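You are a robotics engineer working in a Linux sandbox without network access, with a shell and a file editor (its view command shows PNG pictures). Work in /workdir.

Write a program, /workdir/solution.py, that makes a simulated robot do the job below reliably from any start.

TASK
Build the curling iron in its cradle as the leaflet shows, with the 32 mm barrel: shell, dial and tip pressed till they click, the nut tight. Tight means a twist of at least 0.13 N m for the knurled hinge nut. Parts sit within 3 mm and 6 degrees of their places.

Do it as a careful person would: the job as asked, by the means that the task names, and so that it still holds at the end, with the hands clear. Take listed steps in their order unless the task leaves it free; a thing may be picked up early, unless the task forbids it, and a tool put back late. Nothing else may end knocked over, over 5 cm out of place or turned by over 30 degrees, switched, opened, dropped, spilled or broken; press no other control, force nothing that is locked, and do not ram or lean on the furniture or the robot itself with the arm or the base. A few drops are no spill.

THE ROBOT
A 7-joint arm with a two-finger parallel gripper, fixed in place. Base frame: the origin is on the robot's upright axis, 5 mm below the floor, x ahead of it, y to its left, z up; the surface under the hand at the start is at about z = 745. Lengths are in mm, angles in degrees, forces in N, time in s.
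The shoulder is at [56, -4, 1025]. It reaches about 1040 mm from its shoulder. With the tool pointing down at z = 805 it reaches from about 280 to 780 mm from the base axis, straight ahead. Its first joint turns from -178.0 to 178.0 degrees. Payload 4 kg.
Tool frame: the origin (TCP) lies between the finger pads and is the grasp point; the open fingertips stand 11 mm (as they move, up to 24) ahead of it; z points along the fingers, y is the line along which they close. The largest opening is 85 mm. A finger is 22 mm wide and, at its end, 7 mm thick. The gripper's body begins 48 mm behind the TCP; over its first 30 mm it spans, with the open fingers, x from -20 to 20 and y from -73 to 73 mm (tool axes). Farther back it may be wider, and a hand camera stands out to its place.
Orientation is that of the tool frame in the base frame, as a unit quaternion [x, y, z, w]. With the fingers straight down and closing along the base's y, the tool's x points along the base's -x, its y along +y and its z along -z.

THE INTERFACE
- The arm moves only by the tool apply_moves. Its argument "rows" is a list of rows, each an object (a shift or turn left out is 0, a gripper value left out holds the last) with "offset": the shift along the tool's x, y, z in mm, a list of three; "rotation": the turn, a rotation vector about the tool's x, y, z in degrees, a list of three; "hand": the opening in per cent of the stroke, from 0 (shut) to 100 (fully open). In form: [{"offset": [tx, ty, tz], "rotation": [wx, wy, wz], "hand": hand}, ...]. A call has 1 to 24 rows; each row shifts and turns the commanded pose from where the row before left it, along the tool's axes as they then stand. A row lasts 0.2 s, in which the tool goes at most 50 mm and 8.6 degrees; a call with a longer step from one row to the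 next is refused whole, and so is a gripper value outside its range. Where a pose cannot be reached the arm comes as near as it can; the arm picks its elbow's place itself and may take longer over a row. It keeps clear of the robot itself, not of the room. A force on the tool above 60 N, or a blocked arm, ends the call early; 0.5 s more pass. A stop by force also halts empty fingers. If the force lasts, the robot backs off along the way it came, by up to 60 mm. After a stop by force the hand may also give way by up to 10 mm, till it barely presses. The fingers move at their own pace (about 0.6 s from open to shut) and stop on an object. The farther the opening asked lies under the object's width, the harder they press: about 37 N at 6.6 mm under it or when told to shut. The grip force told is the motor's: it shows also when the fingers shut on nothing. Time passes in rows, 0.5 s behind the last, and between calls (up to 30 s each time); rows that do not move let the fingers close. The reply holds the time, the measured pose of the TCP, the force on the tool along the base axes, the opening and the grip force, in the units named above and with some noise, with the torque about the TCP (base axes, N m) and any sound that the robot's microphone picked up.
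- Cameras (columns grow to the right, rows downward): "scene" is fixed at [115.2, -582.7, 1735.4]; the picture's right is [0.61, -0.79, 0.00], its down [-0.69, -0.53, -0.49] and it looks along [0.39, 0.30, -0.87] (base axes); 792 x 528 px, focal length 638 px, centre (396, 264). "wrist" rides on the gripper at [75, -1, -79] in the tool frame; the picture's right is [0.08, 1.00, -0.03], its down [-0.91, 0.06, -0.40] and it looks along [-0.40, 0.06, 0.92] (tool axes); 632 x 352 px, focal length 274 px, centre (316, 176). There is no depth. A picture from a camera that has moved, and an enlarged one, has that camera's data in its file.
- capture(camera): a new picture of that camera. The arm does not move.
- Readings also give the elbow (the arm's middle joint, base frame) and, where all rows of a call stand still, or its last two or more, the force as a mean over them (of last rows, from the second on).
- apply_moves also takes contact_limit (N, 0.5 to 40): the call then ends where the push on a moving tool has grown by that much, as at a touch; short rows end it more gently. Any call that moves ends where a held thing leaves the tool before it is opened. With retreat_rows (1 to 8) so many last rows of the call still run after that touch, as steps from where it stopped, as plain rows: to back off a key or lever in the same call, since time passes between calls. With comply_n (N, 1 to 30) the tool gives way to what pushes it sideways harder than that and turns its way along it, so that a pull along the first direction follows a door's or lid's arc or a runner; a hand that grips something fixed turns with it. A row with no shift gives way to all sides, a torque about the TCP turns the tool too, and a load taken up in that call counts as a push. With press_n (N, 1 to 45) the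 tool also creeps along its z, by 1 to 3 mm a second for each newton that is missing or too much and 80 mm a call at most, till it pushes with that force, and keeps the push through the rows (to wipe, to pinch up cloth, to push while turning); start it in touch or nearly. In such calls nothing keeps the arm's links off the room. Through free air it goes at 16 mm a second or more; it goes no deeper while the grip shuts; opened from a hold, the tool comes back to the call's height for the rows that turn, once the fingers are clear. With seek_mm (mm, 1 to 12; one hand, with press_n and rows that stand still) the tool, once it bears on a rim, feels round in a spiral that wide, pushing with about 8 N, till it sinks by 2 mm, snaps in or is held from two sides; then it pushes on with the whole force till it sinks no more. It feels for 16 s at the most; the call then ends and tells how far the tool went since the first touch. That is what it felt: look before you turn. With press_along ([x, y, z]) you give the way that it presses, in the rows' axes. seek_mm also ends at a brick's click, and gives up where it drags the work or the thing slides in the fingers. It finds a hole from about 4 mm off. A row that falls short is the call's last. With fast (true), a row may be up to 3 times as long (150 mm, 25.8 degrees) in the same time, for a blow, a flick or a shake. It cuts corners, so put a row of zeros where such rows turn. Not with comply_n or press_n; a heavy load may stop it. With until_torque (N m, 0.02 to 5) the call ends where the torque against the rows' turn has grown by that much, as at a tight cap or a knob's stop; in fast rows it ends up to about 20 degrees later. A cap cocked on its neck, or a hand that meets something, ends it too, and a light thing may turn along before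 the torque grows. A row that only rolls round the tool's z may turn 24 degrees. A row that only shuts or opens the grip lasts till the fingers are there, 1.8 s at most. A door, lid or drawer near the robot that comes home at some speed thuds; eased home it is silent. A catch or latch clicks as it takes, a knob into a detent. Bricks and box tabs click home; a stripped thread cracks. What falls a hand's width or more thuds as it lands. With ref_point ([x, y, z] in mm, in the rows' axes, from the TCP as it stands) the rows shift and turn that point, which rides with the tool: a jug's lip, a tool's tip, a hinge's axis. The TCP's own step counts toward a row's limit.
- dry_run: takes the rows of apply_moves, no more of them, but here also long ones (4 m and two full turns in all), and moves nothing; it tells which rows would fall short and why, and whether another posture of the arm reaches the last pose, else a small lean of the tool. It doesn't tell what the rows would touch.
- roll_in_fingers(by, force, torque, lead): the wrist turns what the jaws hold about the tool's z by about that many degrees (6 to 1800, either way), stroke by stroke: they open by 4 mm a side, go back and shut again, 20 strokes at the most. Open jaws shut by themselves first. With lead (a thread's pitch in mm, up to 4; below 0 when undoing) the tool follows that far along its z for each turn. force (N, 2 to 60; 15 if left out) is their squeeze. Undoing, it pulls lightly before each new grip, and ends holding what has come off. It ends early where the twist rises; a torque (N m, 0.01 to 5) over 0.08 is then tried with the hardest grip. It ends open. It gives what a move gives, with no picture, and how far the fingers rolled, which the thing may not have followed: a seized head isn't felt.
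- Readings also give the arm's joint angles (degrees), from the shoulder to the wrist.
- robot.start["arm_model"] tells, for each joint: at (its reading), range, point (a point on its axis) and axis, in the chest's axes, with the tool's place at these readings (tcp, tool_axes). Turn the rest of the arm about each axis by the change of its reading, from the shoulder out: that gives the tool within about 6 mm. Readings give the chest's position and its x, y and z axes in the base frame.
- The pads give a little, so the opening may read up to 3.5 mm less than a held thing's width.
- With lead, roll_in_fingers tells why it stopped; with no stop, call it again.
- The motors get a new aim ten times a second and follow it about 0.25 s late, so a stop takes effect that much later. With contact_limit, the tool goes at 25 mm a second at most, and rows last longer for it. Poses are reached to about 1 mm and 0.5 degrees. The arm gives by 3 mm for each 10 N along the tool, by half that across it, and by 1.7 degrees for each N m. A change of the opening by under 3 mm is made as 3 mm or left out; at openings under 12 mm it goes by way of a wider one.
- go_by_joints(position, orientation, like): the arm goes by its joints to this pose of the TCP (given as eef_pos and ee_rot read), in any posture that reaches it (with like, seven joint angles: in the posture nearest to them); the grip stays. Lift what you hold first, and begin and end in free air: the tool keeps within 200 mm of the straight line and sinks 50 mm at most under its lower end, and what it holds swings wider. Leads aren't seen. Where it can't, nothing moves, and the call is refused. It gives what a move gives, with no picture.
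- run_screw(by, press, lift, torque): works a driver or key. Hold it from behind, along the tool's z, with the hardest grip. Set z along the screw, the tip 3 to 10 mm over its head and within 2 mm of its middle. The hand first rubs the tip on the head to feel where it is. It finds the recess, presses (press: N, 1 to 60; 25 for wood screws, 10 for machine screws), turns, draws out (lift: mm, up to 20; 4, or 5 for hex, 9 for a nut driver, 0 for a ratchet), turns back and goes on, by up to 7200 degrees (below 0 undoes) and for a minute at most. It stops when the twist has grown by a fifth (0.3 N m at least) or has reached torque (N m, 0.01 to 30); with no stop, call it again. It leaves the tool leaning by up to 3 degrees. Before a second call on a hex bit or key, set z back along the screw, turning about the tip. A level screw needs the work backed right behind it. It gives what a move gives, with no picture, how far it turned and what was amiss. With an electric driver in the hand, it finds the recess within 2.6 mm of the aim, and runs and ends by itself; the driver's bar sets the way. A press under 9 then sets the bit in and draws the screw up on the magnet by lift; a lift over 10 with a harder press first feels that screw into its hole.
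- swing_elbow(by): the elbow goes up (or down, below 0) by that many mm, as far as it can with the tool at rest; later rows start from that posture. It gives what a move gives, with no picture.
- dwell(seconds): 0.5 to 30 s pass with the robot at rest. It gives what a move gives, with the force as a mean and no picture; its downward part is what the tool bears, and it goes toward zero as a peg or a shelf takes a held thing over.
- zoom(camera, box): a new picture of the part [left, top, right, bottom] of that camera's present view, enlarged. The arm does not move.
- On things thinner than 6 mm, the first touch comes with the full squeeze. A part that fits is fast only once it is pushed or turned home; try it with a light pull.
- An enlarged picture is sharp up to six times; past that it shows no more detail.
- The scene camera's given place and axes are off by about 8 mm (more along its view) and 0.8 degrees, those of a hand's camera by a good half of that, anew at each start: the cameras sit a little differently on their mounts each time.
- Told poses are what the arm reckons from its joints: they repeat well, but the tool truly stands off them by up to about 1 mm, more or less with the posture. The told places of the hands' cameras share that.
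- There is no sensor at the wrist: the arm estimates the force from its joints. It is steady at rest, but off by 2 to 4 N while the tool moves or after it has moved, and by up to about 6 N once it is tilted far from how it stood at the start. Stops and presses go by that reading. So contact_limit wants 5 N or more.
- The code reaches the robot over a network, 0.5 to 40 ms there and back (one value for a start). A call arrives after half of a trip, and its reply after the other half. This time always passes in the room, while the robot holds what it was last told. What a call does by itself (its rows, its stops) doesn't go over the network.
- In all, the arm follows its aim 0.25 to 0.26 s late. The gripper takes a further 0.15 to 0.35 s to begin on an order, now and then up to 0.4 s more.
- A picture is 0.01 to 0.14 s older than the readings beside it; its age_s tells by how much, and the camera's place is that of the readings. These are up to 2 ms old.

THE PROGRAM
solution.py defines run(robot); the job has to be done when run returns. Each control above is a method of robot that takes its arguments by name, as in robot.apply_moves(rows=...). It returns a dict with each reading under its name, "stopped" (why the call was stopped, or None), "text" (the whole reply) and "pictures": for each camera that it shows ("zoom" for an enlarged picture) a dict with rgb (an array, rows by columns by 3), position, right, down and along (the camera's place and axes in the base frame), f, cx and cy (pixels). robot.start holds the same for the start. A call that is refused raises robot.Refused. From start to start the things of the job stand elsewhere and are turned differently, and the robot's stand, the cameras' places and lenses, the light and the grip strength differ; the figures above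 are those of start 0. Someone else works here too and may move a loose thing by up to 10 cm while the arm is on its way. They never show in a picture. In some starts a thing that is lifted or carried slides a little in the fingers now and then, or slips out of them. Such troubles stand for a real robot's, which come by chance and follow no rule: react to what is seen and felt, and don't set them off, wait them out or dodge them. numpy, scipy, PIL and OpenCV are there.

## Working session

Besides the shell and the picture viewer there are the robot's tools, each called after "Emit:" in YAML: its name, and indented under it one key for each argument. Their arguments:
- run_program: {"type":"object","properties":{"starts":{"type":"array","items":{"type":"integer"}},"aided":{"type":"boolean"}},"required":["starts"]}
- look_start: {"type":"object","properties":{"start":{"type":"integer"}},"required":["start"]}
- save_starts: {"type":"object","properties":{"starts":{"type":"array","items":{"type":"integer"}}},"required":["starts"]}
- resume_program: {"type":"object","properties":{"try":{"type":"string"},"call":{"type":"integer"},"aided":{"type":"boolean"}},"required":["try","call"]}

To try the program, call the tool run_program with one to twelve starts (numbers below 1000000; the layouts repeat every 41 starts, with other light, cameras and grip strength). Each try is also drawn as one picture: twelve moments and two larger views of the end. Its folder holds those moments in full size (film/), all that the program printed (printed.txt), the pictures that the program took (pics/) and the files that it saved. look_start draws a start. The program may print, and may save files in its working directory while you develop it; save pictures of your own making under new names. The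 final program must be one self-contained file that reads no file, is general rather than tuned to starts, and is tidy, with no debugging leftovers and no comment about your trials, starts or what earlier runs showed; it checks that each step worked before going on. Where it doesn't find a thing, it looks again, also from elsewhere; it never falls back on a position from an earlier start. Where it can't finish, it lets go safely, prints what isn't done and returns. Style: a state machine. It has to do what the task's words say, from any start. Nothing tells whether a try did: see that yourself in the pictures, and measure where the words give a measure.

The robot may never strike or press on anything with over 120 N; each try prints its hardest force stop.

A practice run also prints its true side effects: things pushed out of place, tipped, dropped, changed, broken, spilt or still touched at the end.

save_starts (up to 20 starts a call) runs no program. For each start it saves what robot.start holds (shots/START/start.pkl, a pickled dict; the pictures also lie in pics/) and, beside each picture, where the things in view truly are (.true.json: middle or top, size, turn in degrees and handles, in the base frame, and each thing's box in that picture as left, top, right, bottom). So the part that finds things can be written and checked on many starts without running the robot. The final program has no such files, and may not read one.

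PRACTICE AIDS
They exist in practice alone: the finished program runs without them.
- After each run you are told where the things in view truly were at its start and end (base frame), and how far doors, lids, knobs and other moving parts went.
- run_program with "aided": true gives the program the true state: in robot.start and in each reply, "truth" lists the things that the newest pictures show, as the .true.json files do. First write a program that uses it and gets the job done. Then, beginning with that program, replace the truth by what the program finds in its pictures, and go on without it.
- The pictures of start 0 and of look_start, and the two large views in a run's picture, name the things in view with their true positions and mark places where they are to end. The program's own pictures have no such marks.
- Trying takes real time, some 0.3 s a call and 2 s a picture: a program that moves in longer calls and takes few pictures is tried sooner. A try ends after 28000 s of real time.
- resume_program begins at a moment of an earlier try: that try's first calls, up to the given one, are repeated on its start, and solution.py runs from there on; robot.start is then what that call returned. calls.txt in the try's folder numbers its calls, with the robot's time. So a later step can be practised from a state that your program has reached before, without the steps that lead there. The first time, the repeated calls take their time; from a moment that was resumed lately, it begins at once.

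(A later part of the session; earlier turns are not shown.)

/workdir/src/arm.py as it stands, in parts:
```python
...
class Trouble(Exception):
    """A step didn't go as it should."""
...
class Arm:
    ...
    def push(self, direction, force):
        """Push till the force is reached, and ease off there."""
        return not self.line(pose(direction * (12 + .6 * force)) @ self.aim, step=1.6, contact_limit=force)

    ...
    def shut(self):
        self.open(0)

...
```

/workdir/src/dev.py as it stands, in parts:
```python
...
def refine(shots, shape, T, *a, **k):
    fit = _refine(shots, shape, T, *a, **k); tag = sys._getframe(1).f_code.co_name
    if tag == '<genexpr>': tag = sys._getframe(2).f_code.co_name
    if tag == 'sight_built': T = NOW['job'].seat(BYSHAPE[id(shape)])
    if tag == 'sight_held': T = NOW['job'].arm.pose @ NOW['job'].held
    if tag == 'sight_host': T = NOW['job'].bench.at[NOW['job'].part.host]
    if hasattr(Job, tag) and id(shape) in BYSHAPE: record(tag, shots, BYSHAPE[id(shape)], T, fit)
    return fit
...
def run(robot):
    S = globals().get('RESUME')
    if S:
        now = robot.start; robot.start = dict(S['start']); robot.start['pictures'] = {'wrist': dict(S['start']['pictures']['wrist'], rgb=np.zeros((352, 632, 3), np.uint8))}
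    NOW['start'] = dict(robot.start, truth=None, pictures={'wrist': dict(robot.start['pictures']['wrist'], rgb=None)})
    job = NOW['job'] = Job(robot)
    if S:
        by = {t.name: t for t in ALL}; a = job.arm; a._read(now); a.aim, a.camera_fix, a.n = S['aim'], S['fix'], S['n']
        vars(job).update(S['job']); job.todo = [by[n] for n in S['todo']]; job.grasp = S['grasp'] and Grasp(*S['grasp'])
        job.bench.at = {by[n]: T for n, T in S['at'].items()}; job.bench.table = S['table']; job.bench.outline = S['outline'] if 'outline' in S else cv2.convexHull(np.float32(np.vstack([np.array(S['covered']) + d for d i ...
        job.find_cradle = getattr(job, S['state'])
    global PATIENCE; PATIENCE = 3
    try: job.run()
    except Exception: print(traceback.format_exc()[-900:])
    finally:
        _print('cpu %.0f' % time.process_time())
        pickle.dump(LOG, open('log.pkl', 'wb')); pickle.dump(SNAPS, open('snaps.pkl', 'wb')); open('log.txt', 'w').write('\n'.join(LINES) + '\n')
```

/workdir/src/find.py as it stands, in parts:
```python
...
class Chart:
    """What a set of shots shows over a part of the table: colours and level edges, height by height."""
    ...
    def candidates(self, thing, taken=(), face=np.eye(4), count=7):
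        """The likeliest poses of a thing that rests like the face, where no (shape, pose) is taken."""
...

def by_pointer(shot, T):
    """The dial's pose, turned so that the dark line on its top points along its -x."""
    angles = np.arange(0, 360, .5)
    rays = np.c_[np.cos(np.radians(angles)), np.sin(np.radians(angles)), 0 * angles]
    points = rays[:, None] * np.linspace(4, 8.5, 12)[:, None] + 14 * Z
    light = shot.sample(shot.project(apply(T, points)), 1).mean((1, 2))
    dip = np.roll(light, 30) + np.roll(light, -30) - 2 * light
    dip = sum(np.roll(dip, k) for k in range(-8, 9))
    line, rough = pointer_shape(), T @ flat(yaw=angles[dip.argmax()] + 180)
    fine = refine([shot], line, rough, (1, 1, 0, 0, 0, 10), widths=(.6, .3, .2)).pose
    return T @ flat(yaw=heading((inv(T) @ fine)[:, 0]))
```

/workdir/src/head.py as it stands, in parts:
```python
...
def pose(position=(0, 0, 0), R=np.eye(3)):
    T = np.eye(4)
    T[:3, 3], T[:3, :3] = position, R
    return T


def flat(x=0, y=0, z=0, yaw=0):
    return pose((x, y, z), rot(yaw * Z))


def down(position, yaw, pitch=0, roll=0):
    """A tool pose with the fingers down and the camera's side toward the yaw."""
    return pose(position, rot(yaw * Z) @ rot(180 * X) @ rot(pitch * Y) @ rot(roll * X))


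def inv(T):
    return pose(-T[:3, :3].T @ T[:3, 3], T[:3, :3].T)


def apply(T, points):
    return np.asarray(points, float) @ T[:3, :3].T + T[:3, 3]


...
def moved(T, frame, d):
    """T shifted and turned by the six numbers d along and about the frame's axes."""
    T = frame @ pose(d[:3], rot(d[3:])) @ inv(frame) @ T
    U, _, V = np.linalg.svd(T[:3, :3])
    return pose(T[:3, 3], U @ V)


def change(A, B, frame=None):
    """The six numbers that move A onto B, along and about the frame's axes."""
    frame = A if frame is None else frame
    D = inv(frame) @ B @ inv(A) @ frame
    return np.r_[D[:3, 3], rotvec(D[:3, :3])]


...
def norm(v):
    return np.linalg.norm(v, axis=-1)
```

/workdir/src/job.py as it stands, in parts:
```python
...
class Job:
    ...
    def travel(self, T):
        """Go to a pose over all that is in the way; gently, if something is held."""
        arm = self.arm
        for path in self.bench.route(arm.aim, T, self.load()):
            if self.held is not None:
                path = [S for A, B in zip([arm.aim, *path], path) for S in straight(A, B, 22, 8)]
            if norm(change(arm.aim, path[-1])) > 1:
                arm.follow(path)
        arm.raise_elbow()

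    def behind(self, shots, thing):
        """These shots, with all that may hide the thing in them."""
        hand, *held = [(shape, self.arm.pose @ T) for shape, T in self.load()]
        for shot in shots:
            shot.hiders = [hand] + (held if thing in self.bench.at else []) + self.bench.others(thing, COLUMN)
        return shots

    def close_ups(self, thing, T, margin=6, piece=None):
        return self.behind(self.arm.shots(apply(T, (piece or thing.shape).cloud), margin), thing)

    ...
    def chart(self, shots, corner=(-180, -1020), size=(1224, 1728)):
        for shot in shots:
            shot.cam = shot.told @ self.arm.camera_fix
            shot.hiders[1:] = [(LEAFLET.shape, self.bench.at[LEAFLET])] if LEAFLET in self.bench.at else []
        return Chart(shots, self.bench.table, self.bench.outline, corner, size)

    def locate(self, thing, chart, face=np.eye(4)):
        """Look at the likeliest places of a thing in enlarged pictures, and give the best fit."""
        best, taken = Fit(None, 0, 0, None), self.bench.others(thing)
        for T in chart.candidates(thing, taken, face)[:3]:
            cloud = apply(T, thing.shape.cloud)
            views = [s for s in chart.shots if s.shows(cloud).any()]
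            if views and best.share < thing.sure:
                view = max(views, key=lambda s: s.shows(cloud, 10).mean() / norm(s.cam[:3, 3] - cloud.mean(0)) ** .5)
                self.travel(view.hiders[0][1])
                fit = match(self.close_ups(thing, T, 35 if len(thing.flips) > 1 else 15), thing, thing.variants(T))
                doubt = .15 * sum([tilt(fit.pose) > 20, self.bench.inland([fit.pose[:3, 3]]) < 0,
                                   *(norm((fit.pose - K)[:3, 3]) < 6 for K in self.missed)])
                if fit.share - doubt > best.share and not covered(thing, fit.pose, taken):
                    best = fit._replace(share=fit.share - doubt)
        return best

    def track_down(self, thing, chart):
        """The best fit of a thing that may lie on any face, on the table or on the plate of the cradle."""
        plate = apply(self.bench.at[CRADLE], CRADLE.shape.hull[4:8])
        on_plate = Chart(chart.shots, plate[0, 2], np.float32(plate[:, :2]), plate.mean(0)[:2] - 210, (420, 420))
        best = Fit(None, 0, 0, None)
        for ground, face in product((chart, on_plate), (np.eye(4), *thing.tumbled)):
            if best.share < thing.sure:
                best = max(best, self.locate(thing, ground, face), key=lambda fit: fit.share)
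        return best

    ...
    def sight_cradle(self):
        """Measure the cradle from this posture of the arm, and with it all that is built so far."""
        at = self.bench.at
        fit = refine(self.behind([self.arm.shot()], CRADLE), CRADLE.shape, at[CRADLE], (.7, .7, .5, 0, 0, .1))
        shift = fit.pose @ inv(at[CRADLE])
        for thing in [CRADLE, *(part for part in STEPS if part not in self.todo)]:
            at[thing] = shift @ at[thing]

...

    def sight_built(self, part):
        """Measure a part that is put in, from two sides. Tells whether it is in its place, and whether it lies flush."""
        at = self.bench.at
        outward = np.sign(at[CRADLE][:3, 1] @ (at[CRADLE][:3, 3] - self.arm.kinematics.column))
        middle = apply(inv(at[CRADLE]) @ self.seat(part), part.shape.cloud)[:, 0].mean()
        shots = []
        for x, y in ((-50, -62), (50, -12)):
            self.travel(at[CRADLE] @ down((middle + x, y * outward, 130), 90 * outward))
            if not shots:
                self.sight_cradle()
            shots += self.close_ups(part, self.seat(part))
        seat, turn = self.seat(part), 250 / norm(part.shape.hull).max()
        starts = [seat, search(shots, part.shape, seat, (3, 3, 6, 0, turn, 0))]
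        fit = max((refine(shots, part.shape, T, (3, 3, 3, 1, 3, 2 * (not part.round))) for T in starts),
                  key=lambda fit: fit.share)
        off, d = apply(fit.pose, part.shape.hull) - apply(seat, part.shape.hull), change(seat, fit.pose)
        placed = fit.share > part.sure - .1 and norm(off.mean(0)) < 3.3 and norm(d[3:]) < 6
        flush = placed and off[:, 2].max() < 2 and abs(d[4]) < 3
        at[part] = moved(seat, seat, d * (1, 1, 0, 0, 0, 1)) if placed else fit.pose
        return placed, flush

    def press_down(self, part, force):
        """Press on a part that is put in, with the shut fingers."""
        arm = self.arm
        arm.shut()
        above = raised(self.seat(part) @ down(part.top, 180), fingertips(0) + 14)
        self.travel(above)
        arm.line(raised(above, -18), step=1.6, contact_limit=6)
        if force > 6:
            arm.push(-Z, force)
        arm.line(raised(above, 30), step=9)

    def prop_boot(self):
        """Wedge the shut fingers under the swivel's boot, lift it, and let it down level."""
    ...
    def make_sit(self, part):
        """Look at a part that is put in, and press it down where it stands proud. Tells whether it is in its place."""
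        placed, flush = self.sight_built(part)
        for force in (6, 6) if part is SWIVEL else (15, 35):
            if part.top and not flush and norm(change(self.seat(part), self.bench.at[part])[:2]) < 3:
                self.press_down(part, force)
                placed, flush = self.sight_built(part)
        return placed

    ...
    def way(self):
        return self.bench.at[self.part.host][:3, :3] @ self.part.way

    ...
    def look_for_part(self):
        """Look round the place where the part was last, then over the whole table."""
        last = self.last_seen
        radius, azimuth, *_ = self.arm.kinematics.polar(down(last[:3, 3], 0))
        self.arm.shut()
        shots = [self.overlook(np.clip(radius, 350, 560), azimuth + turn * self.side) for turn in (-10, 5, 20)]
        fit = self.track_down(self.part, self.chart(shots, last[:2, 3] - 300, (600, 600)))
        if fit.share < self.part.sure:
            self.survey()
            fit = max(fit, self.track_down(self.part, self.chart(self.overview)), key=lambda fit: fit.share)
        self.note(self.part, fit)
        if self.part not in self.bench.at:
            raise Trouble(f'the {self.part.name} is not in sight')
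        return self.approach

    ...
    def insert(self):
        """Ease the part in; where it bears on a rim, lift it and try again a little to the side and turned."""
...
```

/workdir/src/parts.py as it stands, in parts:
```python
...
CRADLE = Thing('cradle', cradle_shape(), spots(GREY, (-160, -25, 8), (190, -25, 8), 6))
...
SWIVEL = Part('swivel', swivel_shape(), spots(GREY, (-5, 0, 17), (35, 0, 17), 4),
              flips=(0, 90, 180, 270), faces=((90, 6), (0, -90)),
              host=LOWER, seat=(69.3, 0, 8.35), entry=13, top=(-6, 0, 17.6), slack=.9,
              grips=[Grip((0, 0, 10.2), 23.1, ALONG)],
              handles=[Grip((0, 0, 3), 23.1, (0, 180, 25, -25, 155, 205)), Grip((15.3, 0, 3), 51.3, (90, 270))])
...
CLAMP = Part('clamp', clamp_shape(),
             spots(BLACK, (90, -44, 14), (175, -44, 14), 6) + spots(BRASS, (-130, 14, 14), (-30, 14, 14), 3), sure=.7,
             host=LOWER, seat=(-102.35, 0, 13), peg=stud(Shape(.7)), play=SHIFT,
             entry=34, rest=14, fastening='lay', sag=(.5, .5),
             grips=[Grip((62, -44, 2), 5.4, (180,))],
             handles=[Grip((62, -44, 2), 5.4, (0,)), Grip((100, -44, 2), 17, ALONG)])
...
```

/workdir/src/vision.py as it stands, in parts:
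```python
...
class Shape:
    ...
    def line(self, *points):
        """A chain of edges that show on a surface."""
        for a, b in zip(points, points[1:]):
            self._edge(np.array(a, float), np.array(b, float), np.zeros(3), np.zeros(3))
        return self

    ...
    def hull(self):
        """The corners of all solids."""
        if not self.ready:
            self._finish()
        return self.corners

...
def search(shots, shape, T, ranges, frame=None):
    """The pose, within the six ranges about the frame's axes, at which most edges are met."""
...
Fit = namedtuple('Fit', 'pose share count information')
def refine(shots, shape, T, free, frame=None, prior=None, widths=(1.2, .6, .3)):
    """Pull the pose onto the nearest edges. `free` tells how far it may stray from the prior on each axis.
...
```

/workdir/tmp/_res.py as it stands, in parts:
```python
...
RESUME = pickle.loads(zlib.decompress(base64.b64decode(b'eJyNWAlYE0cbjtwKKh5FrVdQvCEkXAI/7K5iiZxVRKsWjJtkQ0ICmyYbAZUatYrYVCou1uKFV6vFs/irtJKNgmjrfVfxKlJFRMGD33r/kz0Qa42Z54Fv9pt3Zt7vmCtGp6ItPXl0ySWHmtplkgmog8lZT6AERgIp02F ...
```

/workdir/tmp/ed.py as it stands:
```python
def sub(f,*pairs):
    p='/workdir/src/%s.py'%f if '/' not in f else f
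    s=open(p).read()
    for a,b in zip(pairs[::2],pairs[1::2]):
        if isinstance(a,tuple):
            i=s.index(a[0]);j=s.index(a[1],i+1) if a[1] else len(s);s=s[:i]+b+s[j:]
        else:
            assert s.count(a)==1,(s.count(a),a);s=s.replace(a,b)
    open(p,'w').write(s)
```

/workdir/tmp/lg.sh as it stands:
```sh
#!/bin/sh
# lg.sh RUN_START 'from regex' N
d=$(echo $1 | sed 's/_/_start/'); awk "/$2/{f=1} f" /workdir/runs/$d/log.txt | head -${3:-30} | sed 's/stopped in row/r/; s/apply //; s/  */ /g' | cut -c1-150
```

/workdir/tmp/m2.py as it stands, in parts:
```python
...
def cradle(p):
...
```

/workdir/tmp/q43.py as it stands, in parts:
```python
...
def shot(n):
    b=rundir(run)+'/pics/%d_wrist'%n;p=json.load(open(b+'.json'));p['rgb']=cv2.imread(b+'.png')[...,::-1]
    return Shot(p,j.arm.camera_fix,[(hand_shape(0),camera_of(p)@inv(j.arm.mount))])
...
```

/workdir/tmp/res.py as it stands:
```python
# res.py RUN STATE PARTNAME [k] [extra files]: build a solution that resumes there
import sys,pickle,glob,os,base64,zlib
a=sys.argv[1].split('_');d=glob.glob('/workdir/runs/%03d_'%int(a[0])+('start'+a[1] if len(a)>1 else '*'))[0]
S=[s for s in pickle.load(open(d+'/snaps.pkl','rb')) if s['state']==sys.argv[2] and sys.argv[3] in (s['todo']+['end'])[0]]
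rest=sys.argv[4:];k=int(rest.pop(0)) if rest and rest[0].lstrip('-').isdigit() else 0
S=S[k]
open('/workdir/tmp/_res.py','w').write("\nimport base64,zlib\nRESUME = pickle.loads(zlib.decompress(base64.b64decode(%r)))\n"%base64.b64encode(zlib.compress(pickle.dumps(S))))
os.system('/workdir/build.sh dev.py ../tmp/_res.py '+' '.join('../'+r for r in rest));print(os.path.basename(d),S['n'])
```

Emit:
run_program:
  starts: [220,221,222,223,224,225,226,227,228,229,230,231]
  aided: true

```text
start 220: the program ran to its end; ended at 1102 s after 808 calls; force stops 0; side effects: none; picture: runs/059_start220/film.png
truly, at the start (base frame, mm): lower handle shell middle [487.0, -670.0, 764.0], turned 99.0 degrees; medium barrel middle [700.0, 15.0, 756.0], turned 59.0 degrees; control board middle [318.0, -489.0, 758.0], turned -141.0 degrees; cord swivel middle [285.0, -371.0, 749.0], turned 149.0 degrees; power button middle [609.0, -73.0, 749.0], turned 27.0 degrees; iron clamp middle [413.0, -185.0, 753.0], turned 51.0 degrees; upper handle shell middle [373.0, -579.0, 748.0], turned -105.0 degrees; heat dial middle [165.0, -465.0, 747.0], turned 140.0 degrees; knurled hinge nut middle [654.0, -255.0, 747.0], turned 159.0 degrees; cool tip middle [619.0, 97.0, 755.0], turned 164.0 degrees; thin barrel middle [639.0, 37.0, 755.0], turned 55.0 degrees; thick barrel middle [722.0, -105.0, 759.0], turned 19.0 degrees
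truly, at the end (base frame, mm): lower handle shell middle [504.0, -361.0, 781.0], turned -125.0 degrees; medium barrel middle [586.0, -243.0, 774.0], turned -129.0 degrees; cord swivel middle [448.0, -442.0, 774.0], turned -125.0 degrees; power button middle [479.0, -396.0, 786.0], turned 98.0 degrees; iron clamp middle [527.0, -298.0, 783.0], turned -125.0 degrees; upper handle shell middle [496.0, -372.0, 783.0], turned -124.0 degrees; heat dial middle [513.0, -347.0, 798.0], turned -124.0 degrees; knurled hinge nut middle [554.0, -289.0, 803.0], turned -115.0 degrees
576 clamp check: the clamp does not sit as it should
808  The curling iron is built.
cpu 66

start 221: the program ran to its end; ended at 988 s after 706 calls; force stops 0; side effects: none; picture: runs/059_start221/film.png
truly, at the start (base frame, mm): lower handle shell middle [609.0, -425.0, 771.0], turned 73.0 degrees; medium barrel middle [690.0, 47.0, 763.0], turned 58.0 degrees; control board middle [329.0, -458.0, 764.0], turned -147.0 degrees; cord swivel middle [301.0, -235.0, 755.0], turned -120.0 degrees; power button middle [474.0, 34.0, 756.0], turned -74.0 degrees; iron clamp middle [448.0, -209.0, 760.0], turned -125.0 degrees; upper handle shell middle [437.0, -710.0, 755.0], turned -39.0 degrees; heat dial middle [371.0, -174.0, 754.0], turned 40.0 degrees; knurled hinge nut middle [323.0, -370.0, 754.0], turned -93.0 degrees; cool tip middle [572.0, 182.0, 762.0], turned 152.0 degrees
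truly, at the end (base frame, mm): lower handle shell middle [505.0, -342.0, 788.0], turned -121.0 degrees; medium barrel middle [579.0, -219.0, 781.0], turned -136.0 degrees; cord swivel middle [455.0, -427.0, 780.0], turned -121.0 degrees; iron clamp middle [525.0, -276.0, 790.0], turned -121.0 degrees; upper handle shell middle [498.0, -354.0, 789.0], turned -121.0 degrees; heat dial middle [515.0, -328.0, 805.0], turned -121.0 degrees; knurled hinge nut middle [550.0, -267.0, 809.0], turned -31.0 degrees; cool tip middle [631.0, -132.0, 781.0], turned 15.0 degrees
706  The curling iron is built.
cpu 61

start 222: the program ran to its end; ended at 930 s after 666 calls; force stops 0; side effects: none; picture: runs/059_start222/film.png
truly, at the start (base frame, mm): lower handle shell middle [456.0, -531.0, 760.0], turned -96.0 degrees; medium barrel middle [586.0, 138.0, 752.0], turned 71.0 degrees; control board middle [638.0, -521.0, 753.0], turned -8.0 degrees; cord swivel middle [223.0, -525.0, 744.0], turned -70.0 degrees; power button middle [292.0, -212.0, 745.0], turned 90.0 degrees; iron clamp middle [386.0, -189.0, 749.0], turned -101.0 degrees; upper handle shell middle [320.0, -406.0, 744.0], turned -5.0 degrees; heat dial middle [593.0, -208.0, 742.0], turned -87.0 degrees; knurled hinge nut middle [403.0, 32.0, 742.0], turned 73.0 degrees; cool tip middle [420.0, 121.0, 751.0], turned 177.0 degrees; leaflet middle [755.0, -182.0, 868.0], turned -103.0 degrees; thin barrel middle [519.0, 166.0, 750.0], turned 67.0 degrees; thick barrel middle [691.0, 148.0, 754.0], turned 55.0 degrees
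truly, at the end (base frame, mm): lower handle shell middle [518.0, -267.0, 777.0], turned -103.0 degrees; medium barrel middle [551.0, -127.0, 769.0], turned -97.0 degrees; cord swivel middle [495.0, -364.0, 769.0], turned -103.0 degrees; power button middle [509.0, -309.0, 782.0], turned 167.0 degrees; iron clamp middle [517.0, -198.0, 779.0], turned -104.0 degrees; upper handle shell middle [515.0, -281.0, 778.0], turned -104.0 degrees; heat dial middle [522.0, -251.0, 794.0], turned -104.0 degrees; knurled hinge nut middle [538.0, -182.0, 798.0], turned 151.0 degrees; cool tip middle [573.0, -30.0, 769.0], turned -81.0 degrees
666  The curling iron is built.
cpu 61

start 223: the program ran to its end; ended at 1219 s after 914 calls; force stops 0; side effects: none; picture: runs/059_start223/film.png
truly, at the start (base frame, mm): lower handle shell middle [353.0, -728.0, 765.0], turned 12.0 degrees; medium barrel middle [708.0, -10.0, 757.0], turned 51.0 degrees; control board middle [227.0, -471.0, 759.0], turned -144.0 degrees; cord swivel middle [288.0, -372.0, 750.0], turned -16.0 degrees; power button middle [525.0, 18.0, 750.0], turned 141.0 degrees; iron clamp middle [427.0, -213.0, 754.0], turned -118.0 degrees; upper handle shell middle [204.0, -637.0, 749.0], turned -50.0 degrees; heat dial middle [318.0, -516.0, 748.0], turned -101.0 degrees; knurled hinge nut middle [585.0, 98.0, 748.0], turned 171.0 degrees; cool tip middle [680.0, 112.0, 756.0], turned 170.0 degrees; leaflet middle [633.0, -471.0, 874.0], turned -136.0 degrees; thin barrel middle [601.0, 8.0, 756.0], turned 54.0 degrees
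truly, at the end (base frame, mm): lower handle shell middle [455.0, -387.0, 782.0], turned -126.0 degrees; medium barrel middle [540.0, -271.0, 775.0], turned 148.0 degrees; cord swivel middle [397.0, -467.0, 774.0], turned -126.0 degrees; iron clamp middle [481.0, -323.0, 784.0], turned -127.0 degrees; upper handle shell middle [447.0, -398.0, 784.0], turned -126.0 degrees; heat dial middle [465.0, -374.0, 799.0], turned -126.0 degrees; knurled hinge nut middle [507.0, -316.0, 804.0], turned -134.0 degrees; cool tip middle [599.0, -189.0, 775.0], turned 171.0 degrees; leaflet middle [633.0, -471.0, 874.0], turned -136.0 degrees
593 upper shell insert: the upper shell does not go in
914  The curling iron is built.
cpu 66

start 224: the program ran to its end; ended at 960 s after 668 calls; force stops 0; side effects: none; picture: runs/059_start224/film.png
truly, at the start (base frame, mm): lower handle shell middle [405.0, -754.0, 761.0], turned -53.0 degrees; medium barrel middle [507.0, -104.0, 753.0], turned 57.0 degrees; control board middle [330.0, -575.0, 754.0], turned 42.0 degrees; cord swivel middle [9.0, -465.0, 745.0], turned 109.0 degrees; power button middle [326.0, -142.0, 746.0], turned -45.0 degrees; iron clamp middle [299.0, -95.0, 750.0], turned 62.0 degrees; upper handle shell middle [121.0, -448.0, 745.0], turned -120.0 degrees; heat dial middle [505.0, 96.0, 743.0], turned -130.0 degrees; knurled hinge nut middle [235.0, -591.0, 743.0], turned 151.0 degrees; cool tip middle [452.0, 58.0, 752.0], turned 178.0 degrees; leaflet middle [557.0, -535.0, 869.0], turned -126.0 degrees; thick barrel middle [619.0, -122.0, 756.0], turned 43.0 degrees; thin barrel middle [434.0, -43.0, 751.0], turned 44.0 degrees
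truly, at the end (base frame, mm): lower handle shell middle [301.0, -440.0, 778.0], turned -128.0 degrees; medium barrel middle [390.0, -328.0, 771.0], turned -100.0 degrees; cord swivel middle [239.0, -518.0, 770.0], turned -128.0 degrees; iron clamp middle [328.0, -378.0, 780.0], turned -129.0 degrees; upper handle shell middle [292.0, -451.0, 779.0], turned -128.0 degrees; heat dial middle [311.0, -428.0, 795.0], turned -128.0 degrees; knurled hinge nut middle [355.0, -371.0, 799.0], turned 175.0 degrees; cool tip middle [452.0, -249.0, 771.0], turned -106.0 degrees
668  The curling iron is built.
cpu 62

start 225: the program ran to its end; ended at 906 s after 661 calls; force stops 0; side effects: none; picture: runs/059_start225/film.png
truly, at the start (base frame, mm): lower handle shell middle [376.0, -597.0, 767.0], turned -77.0 degrees; medium barrel middle [686.0, 31.0, 759.0], turned 62.0 degrees; control board middle [544.0, -389.0, 760.0], turned 77.0 degrees; cord swivel middle [256.0, -467.0, 751.0], turned -40.0 degrees; power button middle [171.0, -467.0, 752.0], turned 105.0 degrees; iron clamp middle [410.0, -171.0, 756.0], turned -93.0 degrees; upper handle shell middle [177.0, -575.0, 751.0], turned -125.0 degrees; heat dial middle [585.0, -76.0, 750.0], turned -83.0 degrees; knurled hinge nut middle [708.0, 176.0, 750.0], turned 101.0 degrees; cool tip middle [583.0, 200.0, 758.0], turned 172.0 degrees; thin barrel middle [554.0, 46.0, 757.0], turned 69.0 degrees; thick barrel middle [732.0, -73.0, 762.0], turned 56.0 degrees; leaflet middle [713.0, -465.0, 875.0], turned -115.0 degrees
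truly, at the end (base frame, mm): lower handle shell middle [483.0, -345.0, 784.0], turned -122.0 degrees; medium barrel middle [559.0, -222.0, 777.0], turned -132.0 degrees; cord swivel middle [431.0, -429.0, 776.0], turned -122.0 degrees; power button middle [461.0, -382.0, 789.0], turned 163.0 degrees; iron clamp middle [504.0, -279.0, 786.0], turned -122.0 degrees; upper handle shell middle [476.0, -356.0, 785.0], turned -122.0 degrees; heat dial middle [492.0, -331.0, 801.0], turned -121.0 degrees; cool tip middle [612.0, -138.0, 777.0], turned -164.0 degrees
661  The curling iron is built.
cpu 57

start 226: the program ran to its end; ended at 710 s after 623 calls; force stops 0; side effects: none; picture: runs/059_start226/film.png
truly, at the start (base frame, mm): lower handle shell middle [301.0, -772.0, 768.0], turned -147.0 degrees; medium barrel middle [649.0, -16.0, 760.0], turned 43.0 degrees; control board middle [399.0, -532.0, 761.0], turned 55.0 degrees; cord swivel middle [240.0, -503.0, 752.0], turned 177.0 degrees; power button middle [402.0, -202.0, 753.0], turned -142.0 degrees; iron clamp middle [273.0, -223.0, 757.0], turned -111.0 degrees; upper handle shell middle [107.0, -655.0, 752.0], turned -152.0 degrees; heat dial middle [543.0, 61.0, 750.0], turned 48.0 degrees; knurled hinge nut middle [23.0, -552.0, 750.0], turned 138.0 degrees; cool tip middle [563.0, 145.0, 759.0], turned 137.0 degrees
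truly, at the end (base frame, mm): lower handle shell middle [426.0, -387.0, 785.0], turned -126.0 degrees; medium barrel middle [511.0, -269.0, 778.0], turned -130.0 degrees; cord swivel middle [367.0, -466.0, 777.0], turned -126.0 degrees; power button middle [400.0, -422.0, 790.0], turned -85.0 degrees; iron clamp middle [457.0, -328.0, 792.0], turned -134.0 degrees; upper handle shell middle [418.0, -398.0, 786.0], turned -126.0 degrees; heat dial middle [435.0, -374.0, 802.0], turned -126.0 degrees; knurled hinge nut middle [23.0, -552.0, 750.0], turned 138.0 degrees; cool tip middle [563.0, 145.0, 759.0], turned 137.0 degrees; leaflet middle [625.0, -546.0, 876.0], turned -118.0 degrees
527 clamp approach: the clamp is no longer where it was
598 clamp check: the clamp does not sit as it should
621 clamp carry: stopped in row 3: the held thing left the tool; the commanded pose is now the measured one
623 clamp Not done: clamp, nut, tip.
cpu 61

start 227: the program ran to its end; ended at 1051 s after 756 calls; force stops 0; side effects: none; picture: runs/059_start227/film.png
truly, at the start (base frame, mm): lower handle shell middle [283.0, -767.0, 759.0], turned 1.0 degrees; medium barrel middle [587.0, -122.0, 752.0], turned 59.0 degrees; control board middle [112.0, -587.0, 753.0], turned -134.0 degrees; cord swivel middle [28.0, -514.0, 744.0], turned -87.0 degrees; power button middle [283.0, -607.0, 744.0], turned 38.0 degrees; iron clamp middle [268.0, -350.0, 748.0], turned -108.0 degrees; upper handle shell middle [166.0, -723.0, 743.0], turned 57.0 degrees; heat dial middle [492.0, 4.0, 742.0], turned 177.0 degrees; knurled hinge nut middle [516.0, 82.0, 742.0], turned -61.0 degrees; cool tip middle [566.0, 46.0, 750.0], turned 162.0 degrees
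truly, at the end (base frame, mm): lower handle shell middle [353.0, -471.0, 776.0], turned -130.0 degrees; medium barrel middle [446.0, -361.0, 769.0], turned 143.0 degrees; cord swivel middle [289.0, -546.0, 769.0], turned -131.0 degrees; iron clamp middle [384.0, -409.0, 778.0], turned -130.0 degrees; upper handle shell middle [344.0, -481.0, 778.0], turned -131.0 degrees; heat dial middle [364.0, -459.0, 793.0], turned -130.0 degrees; knurled hinge nut middle [410.0, -404.0, 798.0], turned -12.0 degrees; cool tip middle [510.0, -285.0, 769.0], turned 6.0 degrees
449 upper shell carry: the upper shell slid in the fingers
756  The curling iron is built.
cpu 74

start 228: the program ran to its end; ended at 998 s after 704 calls; force stops 0; side effects: none; picture: runs/059_start228/film.png
truly, at the start (base frame, mm): lower handle shell middle [107.0, -577.0, 764.0], turned -83.0 degrees; medium barrel middle [562.0, -7.0, 757.0], turned 63.0 degrees; control board middle [206.0, -434.0, 758.0], turned -180.0 degrees; cord swivel middle [369.0, -522.0, 749.0], turned -40.0 degrees; power button middle [513.0, -306.0, 749.0], turned 58.0 degrees; iron clamp middle [289.0, -173.0, 753.0], turned -122.0 degrees; upper handle shell middle [261.0, -627.0, 748.0], turned -167.0 degrees; heat dial middle [398.0, 49.0, 747.0], turned -133.0 degrees; knurled hinge nut middle [188.0, -357.0, 747.0], turned -35.0 degrees; cool tip middle [474.0, 116.0, 755.0], turned 139.0 degrees
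truly, at the end (base frame, mm): lower handle shell middle [399.0, -361.0, 781.0], turned -122.0 degrees; medium barrel middle [476.0, -238.0, 774.0], turned -131.0 degrees; cord swivel middle [346.0, -445.0, 774.0], turned -122.0 degrees; power button middle [376.0, -398.0, 786.0], turned 113.0 degrees; iron clamp middle [420.0, -296.0, 783.0], turned -123.0 degrees; upper handle shell middle [391.0, -373.0, 783.0], turned -122.0 degrees; heat dial middle [408.0, -347.0, 798.0], turned -122.0 degrees; knurled hinge nut middle [446.0, -286.0, 803.0], turned 24.0 degrees; cool tip middle [530.0, -153.0, 774.0], turned -54.0 degrees; leaflet middle [640.0, -478.0, 873.0], turned -134.0 degrees
704  The curling iron is built.
cpu 60

start 229: the program ran to its end; ended at 1057 s after 780 calls; force stops 0; side effects: none; picture: runs/059_start229/film.png
truly, at the start (base frame, mm): lower handle shell middle [214.0, -688.0, 770.0], turned -136.0 degrees; medium barrel middle [631.0, -185.0, 762.0], turned 46.0 degrees; control board middle [233.0, -300.0, 763.0], turned 20.0 degrees; cord swivel middle [130.0, -494.0, 754.0], turned -149.0 degrees; power button middle [747.0, -91.0, 755.0], turned 102.0 degrees; iron clamp middle [311.0, -334.0, 759.0], turned -142.0 degrees; upper handle shell middle [324.0, -781.0, 754.0], turned -114.0 degrees; heat dial middle [49.0, -588.0, 752.0], turned 160.0 degrees; knurled hinge nut middle [449.0, -153.0, 752.0], turned 144.0 degrees; cool tip middle [556.0, -11.0, 761.0], turned 165.0 degrees
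truly, at the end (base frame, mm): lower handle shell middle [384.0, -479.0, 787.0], turned -136.0 degrees; medium barrel middle [489.0, -380.0, 780.0], turned 170.0 degrees; cord swivel middle [313.0, -548.0, 779.0], turned -135.0 degrees; iron clamp middle [421.0, -421.0, 789.0], turned -137.0 degrees; upper handle shell middle [374.0, -489.0, 788.0], turned -137.0 degrees; heat dial middle [396.0, -468.0, 804.0], turned -136.0 degrees; knurled hinge nut middle [448.0, -419.0, 808.0], turned -170.0 degrees; cool tip middle [562.0, -312.0, 779.0], turned -23.0 degrees
126 lower shell approach: the lower shell is no longer where it was
780  The curling iron is built.
cpu 67

start 230: the program ran to its end; ended at 1032 s after 737 calls; force stops 0; side effects: none; picture: runs/059_start230/film.png
truly, at the start (base frame, mm): lower handle shell middle [364.0, -721.0, 758.0], turned -23.0 degrees; medium barrel middle [658.0, -112.0, 750.0], turned 57.0 degrees; control board middle [145.0, -421.0, 752.0], turned 65.0 degrees; cord swivel middle [522.0, -2.0, 742.0], turned -84.0 degrees; power button middle [103.0, -574.0, 743.0], turned 30.0 degrees; iron clamp middle [344.0, -216.0, 747.0], turned -102.0 degrees; upper handle shell middle [233.0, -610.0, 742.0], turned -122.0 degrees; heat dial middle [93.0, -725.0, 741.0], turned -52.0 degrees; knurled hinge nut middle [620.0, 55.0, 741.0], turned 73.0 degrees; cool tip middle [649.0, 100.0, 749.0], turned -176.0 degrees; thin barrel middle [637.0, -7.0, 749.0], turned 41.0 degrees; thick barrel middle [756.0, -188.0, 753.0], turned 25.0 degrees; leaflet middle [626.0, -493.0, 866.0], turned -136.0 degrees
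truly, at the end (base frame, mm): lower handle shell middle [435.0, -415.0, 775.0], turned -132.0 degrees; medium barrel middle [532.0, -309.0, 768.0], turned -143.0 degrees; cord swivel middle [368.0, -488.0, 767.0], turned -133.0 degrees; iron clamp middle [467.0, -355.0, 777.0], turned -133.0 degrees; upper handle shell middle [425.0, -425.0, 776.0], turned -133.0 degrees; cool tip middle [599.0, -235.0, 768.0], turned 173.0 degrees; leaflet middle [626.0, -493.0, 866.0], turned -136.0 degrees
737  The curling iron is built.
cpu 74

start 231: the program ran to its end; ended at 1004 s after 733 calls; force stops 0; side effects: none; picture: runs/059_start231/film.png
truly, at the start (base frame, mm): lower handle shell middle [316.0, -695.0, 761.0], turned 132.0 degrees; medium barrel middle [586.0, -103.0, 753.0], turned 46.0 degrees; control board middle [25.0, -462.0, 754.0], turned -110.0 degrees; cord swivel middle [165.0, -231.0, 745.0], turned -139.0 degrees; power button middle [356.0, -85.0, 746.0], turned -136.0 degrees; iron clamp middle [282.0, -268.0, 750.0], turned -142.0 degrees; upper handle shell middle [29.0, -698.0, 745.0], turned 10.0 degrees; heat dial middle [384.0, -106.0, 743.0], turned 54.0 degrees; knurled hinge nut middle [145.0, -453.0, 743.0], turned -160.0 degrees; cool tip middle [442.0, -9.0, 752.0], turned -178.0 degrees
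truly, at the end (base frame, mm): lower handle shell middle [336.0, -405.0, 778.0], turned -136.0 degrees; medium barrel middle [439.0, -305.0, 771.0], turned 155.0 degrees; cord swivel middle [265.0, -475.0, 770.0], turned -136.0 degrees; power button middle [305.0, -436.0, 783.0], turned -91.0 degrees; iron clamp middle [372.0, -347.0, 780.0], turned -136.0 degrees; upper handle shell middle [326.0, -415.0, 779.0], turned -136.0 degrees; heat dial middle [348.0, -394.0, 795.0], turned -136.0 degrees; knurled hinge nut middle [399.0, -344.0, 799.0], turned -114.0 degrees; cool tip middle [510.0, -235.0, 771.0], turned -36.0 degrees
251 board approach: the board is no longer where it was
733  The curling iron is built.
cpu 71
```

```bash
cd /workdir && tmp/lg.sh 059_226 'TAKE clamp' 70 | grep -v sight_cradle | sed 's/ F .*gap/ gap/' | cut -c1-100; ls runs/059_start226/film | tail -3
```

```text
552 t649 cpu58 TAKE clamp polar [364. -63. 770. 133. 0. 0.] final True opening 19 width 5.4
 559 gap 5.5 
 #105 sight_held clamp 3 0.94 [-0.22 -0.18 -0.25 -0.06 0.19 -0.19]
 #106 sight_held clamp 3 0.94 [-0.22 -0.25 -0.49 -0.23 -0.02 -0.25]
564 t657 cpu59 CARRY clamp 
 #107 sight_held clamp 3 0.94 [ 0.13 -0.08 -0.22 -0.16 0.1 -0.15]
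 #108 sight_held clamp 3 0.93 [ 0.11 -0.09 -0.44 -0.32 -0.14 -0.13]
 #110 sight_host peg clamp 1 1.00 [ 0.14 -0.21 0. 0. 0. -0. ]
571 t663 cpu59 INSERT clamp 
 577 6 err [ 0.32 -0.19 10.6 ] rot [-0.3 -0.1 0. ] gap 5.5 
577 t672 cpu59 LAY clamp 
 #111 sight_held clamp 3 0.93 [ 0.09 -0.03 -0.11 -0.05 0.07 -0.05]
 #112 sight_held clamp 3 0.93 [-0.03 0.06 -0.37 -0.66 -0.29 -0.06]
 582 6 err [ 0.82 0.31 -0.2 ] rot [-0.1 -0.2 0. ] gap 5.5 
582 t676 cpu59 RELEASE clamp 
586 t680 cpu59 CHECK clamp 
 #114 sight_built clamp 6 0.92 [ 0.94 1.66 1.77 6.02 -1.53 -0.77]
 #115 sight_built clamp 6 0.92 [ 0.93 1.67 1.77 6.02 -1.53 -0.77]
!! check: the clamp does not sit as it should
598 t688 cpu60 RECOVER clamp 
598 t688 cpu60 APPROACH clamp 
 #116 sight clamp 3 0.89 [ 0.01 -0.2 -0.03 0. 0.01 0.13]
 #117 sight clamp 3 0.92 [ 0.02 0.2 -0. -0. -0. -0.02]
609 t698 cpu60 TAKE clamp polar [450. -44. 798. 97. -1. -6.] final True opening 19 width 5.4
 615 gap 5.5 
 #118 sight_held clamp 3 0.92 [ 0.07 -0.25 -0.3 -0.21 0.13 -0.21]
 #119 sight_held clamp 3 0.93 [ 0.12 -0.32 -0.43 -0.17 0.15 -0.24]
620 t706 cpu61 CARRY clamp 
 621 gap 0.0 r 3: the held thing left the tool; the commanded pose is now the measured one 
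!! carry: r 3: the held thing left the tool; the commanded pose is now the measured one
621 t707 cpu61 RECOVER clamp 
622 t708 cpu61 FINISH clamp 
!! Not done: clamp, nut, tip.
09_469s.png
10_644s.png
11_710s.png
```

```bash
cd /workdir && cat tmp/x20.py; tmp/lg.sh 059_223 'INSPECT upper' 120 | awk '/APPROACH dial/{exit} 1' | grep -v 'sight_cradle\| sight ' | sed 's/rot.*//' | cut -c1-80 | awk '/sight_held/{n++; if(n>6)next} 1' | tr '\n' ';' | sed 's/ err//g; s/sight_//g'
```

```text
# fault injection: tip parts over, let the program set them upright again
PLAN = globals().get('PLAN') or [(DIAL, 2), (NUT, 2), (BUTTON, 2), (TIP, 1), (SWIVEL, 1)]
_tg, _go, _ap = turning_grasps, grasps_of, Job.approach
ST = dict(left=None)
def anti(part, up):
    F = pose(R=rot(180 * X)) if part is not TIP else pose(R=rot(90 * Y))
    class S: hull = apply(F, part.shape.hull)
    fake = Part('fake', S, axis=tuple(F[:3, :3] @ part.axis), waist=part.waist and (apply(F, part.waist[0]), part.waist[1]), swings=[(a, 88) for a, b in part.swings[:3]] if not part.waist else [(20, 42)] if part is BARREL else [(0, 62)])
    return [(c, g._replace(tool=inv(F) @ g.tool, lands=F[:3, :3].T @ g.lands)) for c, g in _tg(fake, tuple(F[:3, :3] @ up))]
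_bg = Bench.grasp
def bg(self, part, T, limit=np.inf, **k):
    global turning_grasps, grasps_of
    if ST['left']: turning_grasps, grasps_of = anti, lambda p: anti(p, Z)
    try: return _bg(self, part, T, max(limit, 60) if ST['left'] else limit, **k)
    finally: turning_grasps, grasps_of = _tg, _go
Bench.grasp = bg
def approach(self):
    global PATIENCE; PATIENCE = 6
    if ST['left'] is None:
        if not PLAN: return self.finish
        part, ST['left'] = PLAN.pop(0); self.todo = [part] + [p for p in self.todo if p is not part]; self.setbacks = 0; self.missed = []
    return _ap(self)
_sd = Job.set_down
def set_down(self):
    if ST['left'] and abs(self.grasp.lands @ (self.goal @ inv(self.grasp.tool))[2, :3]) < .98: ST['left'] -= 1
    return _sd(self)
def carry(self):
    print('upright again'); ST['left'] = None
    return self.set_down
Job.approach, Job.set_down, Job.carry, Job.inspect = approach, set_down, carry, approach
368 t476 cpu50 INSPECT upper shell ; #67 built board 3 0.92 [-0.14 0.57 0.76 0.38 0.14 0.18]; #68 built board 3 0.92 [-0.14 0.57 0.77 0.37 0.14 0.19]; #70 built swivel 2 0.97 [ 0.89 0.62 0.82 -0.16 3.86 0.35]; #71 built swivel 2 0.97 [ 0.88 0.62 0.84 -0.15 3.93 0.33]; 386 6 F [1.6, 0.7, 1.0] gap 0.0 r 12 ; #73 built swivel 2 0.98 [ 0.72 0.72 0.42 -0.34 0.55 0.23]; #74 built swivel 2 0.98 [ 0.73 0.73 0.4 -0.3 0.5 0.23];394 t503 cpu51 APPROACH upper shell ;404 t513 cpu53 TAKE upper shell polar [653. -77. 766. 28. 0. 0.] final True open; 410 F [1.05, 1.6, -0.44] gap 36.0 ; #77 held upper shell 3 0.93 [ 0.18 0.14 -0. -0. -0. -0.12]; #78 held upper shell 3 0.93 [ 0.57 0.24 -1.08 0. 0.47 0.04];415 t522 cpu53 CARRY upper shell ; #79 held upper shell 3 0.93 [ 0.02 0.4 -0. -0. 0. 0.16]; #80 held upper shell 3 0.95 [ 0.29 0.17 -1.15 -0. 0.26 0.17];422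 t531 cpu53 INSERT upper shell ; 424 6 [0.31 0.08 6.1 ] ; 425 6 [0.31 0.08 3.5 ] ; 426 11 [0.47 0.2 3.3 ] ; 433 6 [0.19 0.24 4.5 ] ; 434 11 [0.48 0.7 3.9 ] ; #82 held upper shell 3 0.89 [-0.93 -0.36 -0. 0. 0. -0.06]; #83 held upper shell 3 0.94 [ 0.38 -0.14 -1.23 -0. 2.43 0.07]; 445 6 [0.18 0.6 3.9 ] ; 446 11 [0.12 0.68 3.9 ] ; 449 6 [0.16 0.46 3.8 ] ; 450 11 [0.45 0.06 3.7 ] ; 454 6 [-0.41 0.05 4. ] ; 455 11 [-0.61 0.15 4. ] ; 460 6 [-0.09 -0.22 3.9 ] ; 461 11 [-0.29 -0.11 3.9 ] ; 469 6 [-0.54 -0.21 4.98] ; 470 11 [-0.19 0.16 4.78] ; 477 6 [0.45 0.14 4.68] ; 478 11 [0.69 0.31 4.68] ; 482 6 [ 0.6 -0.25 4.58] ; 483 11 [0.75 0.23 4.48] ; 489 6 [0.17 0.68 4.68] ; 490 11 [0.31 0.66 4.58] ; 498 6 [ 0.22 -0.07 4.69] ; 499 11 [1.13 0.72 4.59] ; 506 6 [0.1 0.1 4.99] ; 507 11 [0.04 0.18 4.89] ; 511 6 [-0.24 0.22 4.89] ; 512 11 [0.02 0.04 4.79] ; 517 6 [ 0.98 -0.26 4.79] ; 518 11 [1.1 0.08 4.79] ; 526 6 [ 0.27 -0.16 5.29] ; 527 11 [0.41 0.32 4.99] ; 532 6 [1.15 0.49 5.49] ; 533 11 [0.6 0.57 4.99] ; 536 6 [-0.4 0.59 5.79] ; 537 11 [0.19 0.28 5.09] ; 544 6 [0.39 0.18 5.19] ; 545 11 [0.45 0.1 5.29] ; 552 6 [-0.44 0.81 5.19] ; 553 11 [0.04 0.66 4.99] ; 557 6 [ 0.27 -0.16 5.09] ; 558 11 [0.93 0.45 4.99] ; 562 6 [-0.73 0.35 5.49] ; 563 11 [-0.67 0.27 5.29] ; 570 6 [ 0.46 -0.26 4.99] ; 571 11 [0.81 0.11 4.89] ; 582 6 [-0.03 0.13 5.14] ; 583 11 [ 0. -0.09 5.04] ; 590 6 [0.37 0.43 5.34] ; 591 11 [0.39 0.57 5.24] ;!! insert: the upper shell does not go in;593 t712 cpu55 RECOVER upper shell ;594 t713 cpu55 SET_DOWN upper shell ; 597 7 F [-0.9, -1.5, -0.3] gap 36.0 r 8 ;599 t724 cpu55 INSPECT upper shell ; #95 built board 3 0.94 [-0.15 0.36 0.45 0.15 -0. -0.07]; #96 built board 3 0.94 [-0.15 0.36 0.45 0.15 -0. -0.07]; #98 built swivel 2 0.87 [0.06 0.67 0.78 0.33 9.69 0.47]; #99 built swivel 2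 0.97 [ 0.01 0.9 1.78 0.44 11.92 0.01]; #101 built swivel 2 0.98 [ 0.1 0.64 -0.21 -0.38 0.42 0.15]; #102 built swivel 2 0.98 [ 0.1 0.64 -0.21 -0.39 0.42 0.15];626 t753 cpu57 APPROACH upper shell ;636 t764 cpu58 TAKE upper shell polar [480. -66. 766. -51. -0. 0.] final True op; 643 F [0.49, 1.09, 2.65] gap 36.0 ;648 t773 cpu58 CARRY upper shell ;654 t778 cpu58 INSERT upper shell ; 656 6 [ 0.26 -0.51 2.25] ; 657 6 [ 0.46 -0.12 0.85] ;657 t786 cpu58 PRESS upper shell ; 658 12 [ 0.3 -0.73 -0.45] ;658 t788 cpu58 RELEASE upper shell ;662 t791 cpu58 CHECK upper shell ; #111 built upper shell 4 0.90 [-0.19 -0.72 1.01 -2.4 0.05 -0.14]; #112 built upper shell 4 0.94 [-0.53 -0.27 1.99 -1.34 0.8 -0.34];672 t800 cpu59 INSPECT dial ;
```

```bash
cd /workdir && rm -rf src_bak6 && cp -r src src_bak6 && cat > tmp/e22.py <<'E'
import sys;sys.path.insert(0,'tmp')
from ed import sub
sub('job',
('    def track_down(self','        best = Fit(None, 0, 0, None)\n        for ground'),'''    def track_down(self, thing, chart):
        """The best fit of a thing that may lie on any face, on the table or on the plate of the cradle."""
''',
"product((chart, on_plate), (np.eye(4)","product((chart, self.chart_cradle(chart.shots)), (np.eye(4)",
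"    def locate(self, thing",'''    def chart_cradle(self, shots, height=0):
        plate = apply(self.bench.at[CRADLE], CRADLE.shape.hull[4:8])
        return Chart(shots, plate[0, 2] + height, np.float32(plate[:, :2]), plate.mean(0)[:2] - 210, (420, 420))

    def locate(self, thing''',
('    def sight_built(self, part):','        off, d = apply(fit.pose'),'''    def from_two_sides(self, part, T):
        """The fit of a part that lies on the cradle within a few mm and degrees of this pose."""
        at, local, shots = self.bench.at, inv(self.bench.at[CRADLE]) @ T, []
        outward = np.sign(at[CRADLE][:3, 1] @ (at[CRADLE][:3, 3] - self.arm.kinematics.column))
        middle = apply(local, part.shape.cloud)[:, 0].mean()
        for x, y in ((-50, -62), (50, -12)):
            self.travel(at[CRADLE] @ down((middle + x, y * outward, 130), 90 * outward))
            if not shots:
                self.sight_cradle()
            shots += self.close_ups(part, T)
        return match_askew(shots, part, at[CRADLE] @ local)

    def sight_built(self, part, leeway=1):
        """Measure a part that is put in. Tells whether it is in its place, and whether it lies flush."""
        fit = self.from_two_sides(part, self.seat(part))
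        at, seat = self.bench.at, self.seat(part)
''',
"norm(off.mean(0)) < 3.3 and norm(d[3:]) < 6","norm(off.mean(0)) < 3.3 * leeway and norm(d[3:]) < 6 * leeway",
('    def press_down(self','        arm = self.arm\n        arm.shut()\n        above'),'''    def press_down(self, part, force):
        """Press on a part that is put in, with the shut fingers. A light touch also draws it to the middle of its seat."""
''',
"            arm.push(-Z, force)\n","            arm.push(-Z, force)\n        else:\n            arm.line(flat(*1.5 * (self.seat(part) - self.bench.at[part])[:2, 3]) @ arm.aim, step=.5)\n",
('        placed, flush = self.sight_built(part)\n        for force','        return placed\n\n    def seat'),'''        placed, flush = self.sight_built(part, 1.6 if part is CLAMP else 1)     # the nut is going to level the clamp
        for force in (6, 6) if part is SWIVEL else (15, 35):
            off = change(self.seat(part), self.bench.at[part])
            if part.top and norm(off[:2]) < 3 and (not flush or part is SWIVEL and off[0] > .4):
                self.press_down(part, force)
                placed, flush = self.sight_built(part)
''',
('        if self.part not in self.bench.at:\n            raise Trouble(f\'the {self.part.name} is not in sight','    def approach'),'''        return self.approach if fit.share > self.part.sure else self.look_on_work

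    def look_on_work(self):
        """A part that fell onto the work may lie at any height there, and askew."""
        bench, part = self.bench, self.part
        shots = []
        for x in (-60, 130):
            self.travel(bench.at[CRADLE] @ down((x, -40, 190), 90))
            shots += self.behind([self.arm.shot()], part)
        charts = [self.chart_cradle(shots, height) for height in range(6, 50, 8)]
        poses = [T for chart in charts for T in chart.candidates(part, count=2)[:2]]
        fits = sorted((match_askew(shots, part, T, 2) for T in poses), key=lambda fit: -fit.share ** 3 * fit.count)
        for T in [fit.pose for fit in fits[:2]] + ([self.seat(part)] if part.host else []):
            fit = self.from_two_sides(part, T)
            if fit.share > part.sure + .05 and fit.count > 60:
                bench.at[part] = fit.pose
                break
        if part not in bench.at:
            raise Trouble(f'the {part.name} is not in sight')
        return self.approach

''')
sub('find','def by_pointer(','''def match_askew(shots, thing, T, leeway=1):
    """The best fit of a thing that may be shifted and turned a little from this pose, in any way."""
    turn, spin = 250 / norm(thing.shape.hull).max(), 2 * (not thing.round)
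    starts = [T, search(shots, thing.shape, T, (3, 3, 6, 0, turn, 0))]
    if leeway > 1:
        starts += [search(shots, thing.shape, moved(T, T, (0, 0, 0, roll, 0, 0)), (4, 4, 6, 0, 2 * turn, spin))
                   for roll in (-12, 0, 12)]
    free = leeway * np.array([3, 3, 3, leeway ** 2, 3, spin])
    return max((refine(shots, thing.shape, T, free) for T in starts), key=lambda fit: fit.share)


def by_pointer(''')
sub('dev',"    if tag == 'sight_built': T","    if tag == 'match_askew' and sys._getframe(3).f_code.co_name == 'from_two_sides': tag = sys._getframe(4).f_code.co_name\n    if tag == 'sight_built': T","PATIENCE = 3","PATIENCE = 4")
E
python3 tmp/e22.py && cat > tmp/x23.py <<'E'
RESUME['job']['setbacks'] = 1
E
python3 tmp/res.py 059_226 recover clamp -1 tmp/x23.py
```

```text
059_start226 621
```

Emit:
resume_program:
  try: "059_start226"
  call: 621
  aided: true

```text
start 226: the program ran to its end; ended at 1120 s after 416 calls; force stops 0; side effects: none; picture: runs/060_start226/film.png
truly, at the start (base frame, mm): lower handle shell middle [301.0, -772.0, 768.0], turned -147.0 degrees; medium barrel middle [649.0, -16.0, 760.0], turned 43.0 degrees; control board middle [399.0, -532.0, 761.0], turned 55.0 degrees; cord swivel middle [240.0, -503.0, 752.0], turned 177.0 degrees; power button middle [402.0, -202.0, 753.0], turned -142.0 degrees; iron clamp middle [273.0, -223.0, 757.0], turned -111.0 degrees; upper handle shell middle [107.0, -655.0, 752.0], turned -152.0 degrees; heat dial middle [543.0, 61.0, 750.0], turned 48.0 degrees; knurled hinge nut middle [23.0, -552.0, 750.0], turned 138.0 degrees; cool tip middle [563.0, 145.0, 759.0], turned 137.0 degrees
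truly, at the end (base frame, mm): lower handle shell middle [426.0, -387.0, 785.0], turned -126.0 degrees; medium barrel middle [511.0, -269.0, 778.0], turned -130.0 degrees; cord swivel middle [367.0, -466.0, 777.0], turned -126.0 degrees; power button middle [400.0, -422.0, 790.0], turned -85.0 degrees; iron clamp middle [457.0, -328.0, 792.0], turned -134.0 degrees; upper handle shell middle [418.0, -398.0, 786.0], turned -126.0 degrees; heat dial middle [435.0, -374.0, 802.0], turned -126.0 degrees; knurled hinge nut middle [23.0, -552.0, 750.0], turned 138.0 degrees; cool tip middle [563.0, 145.0, 759.0], turned 137.0 degrees; leaflet middle [625.0, -546.0, 876.0], turned -118.0 degrees
774 clamp approach: the clamp is no longer where it was
906 clamp approach: the clamp is no longer where it was
1036 clamp approach: the clamp cannot be reached
1037 clamp Not done: clamp, nut, tip.
cpu 74
```

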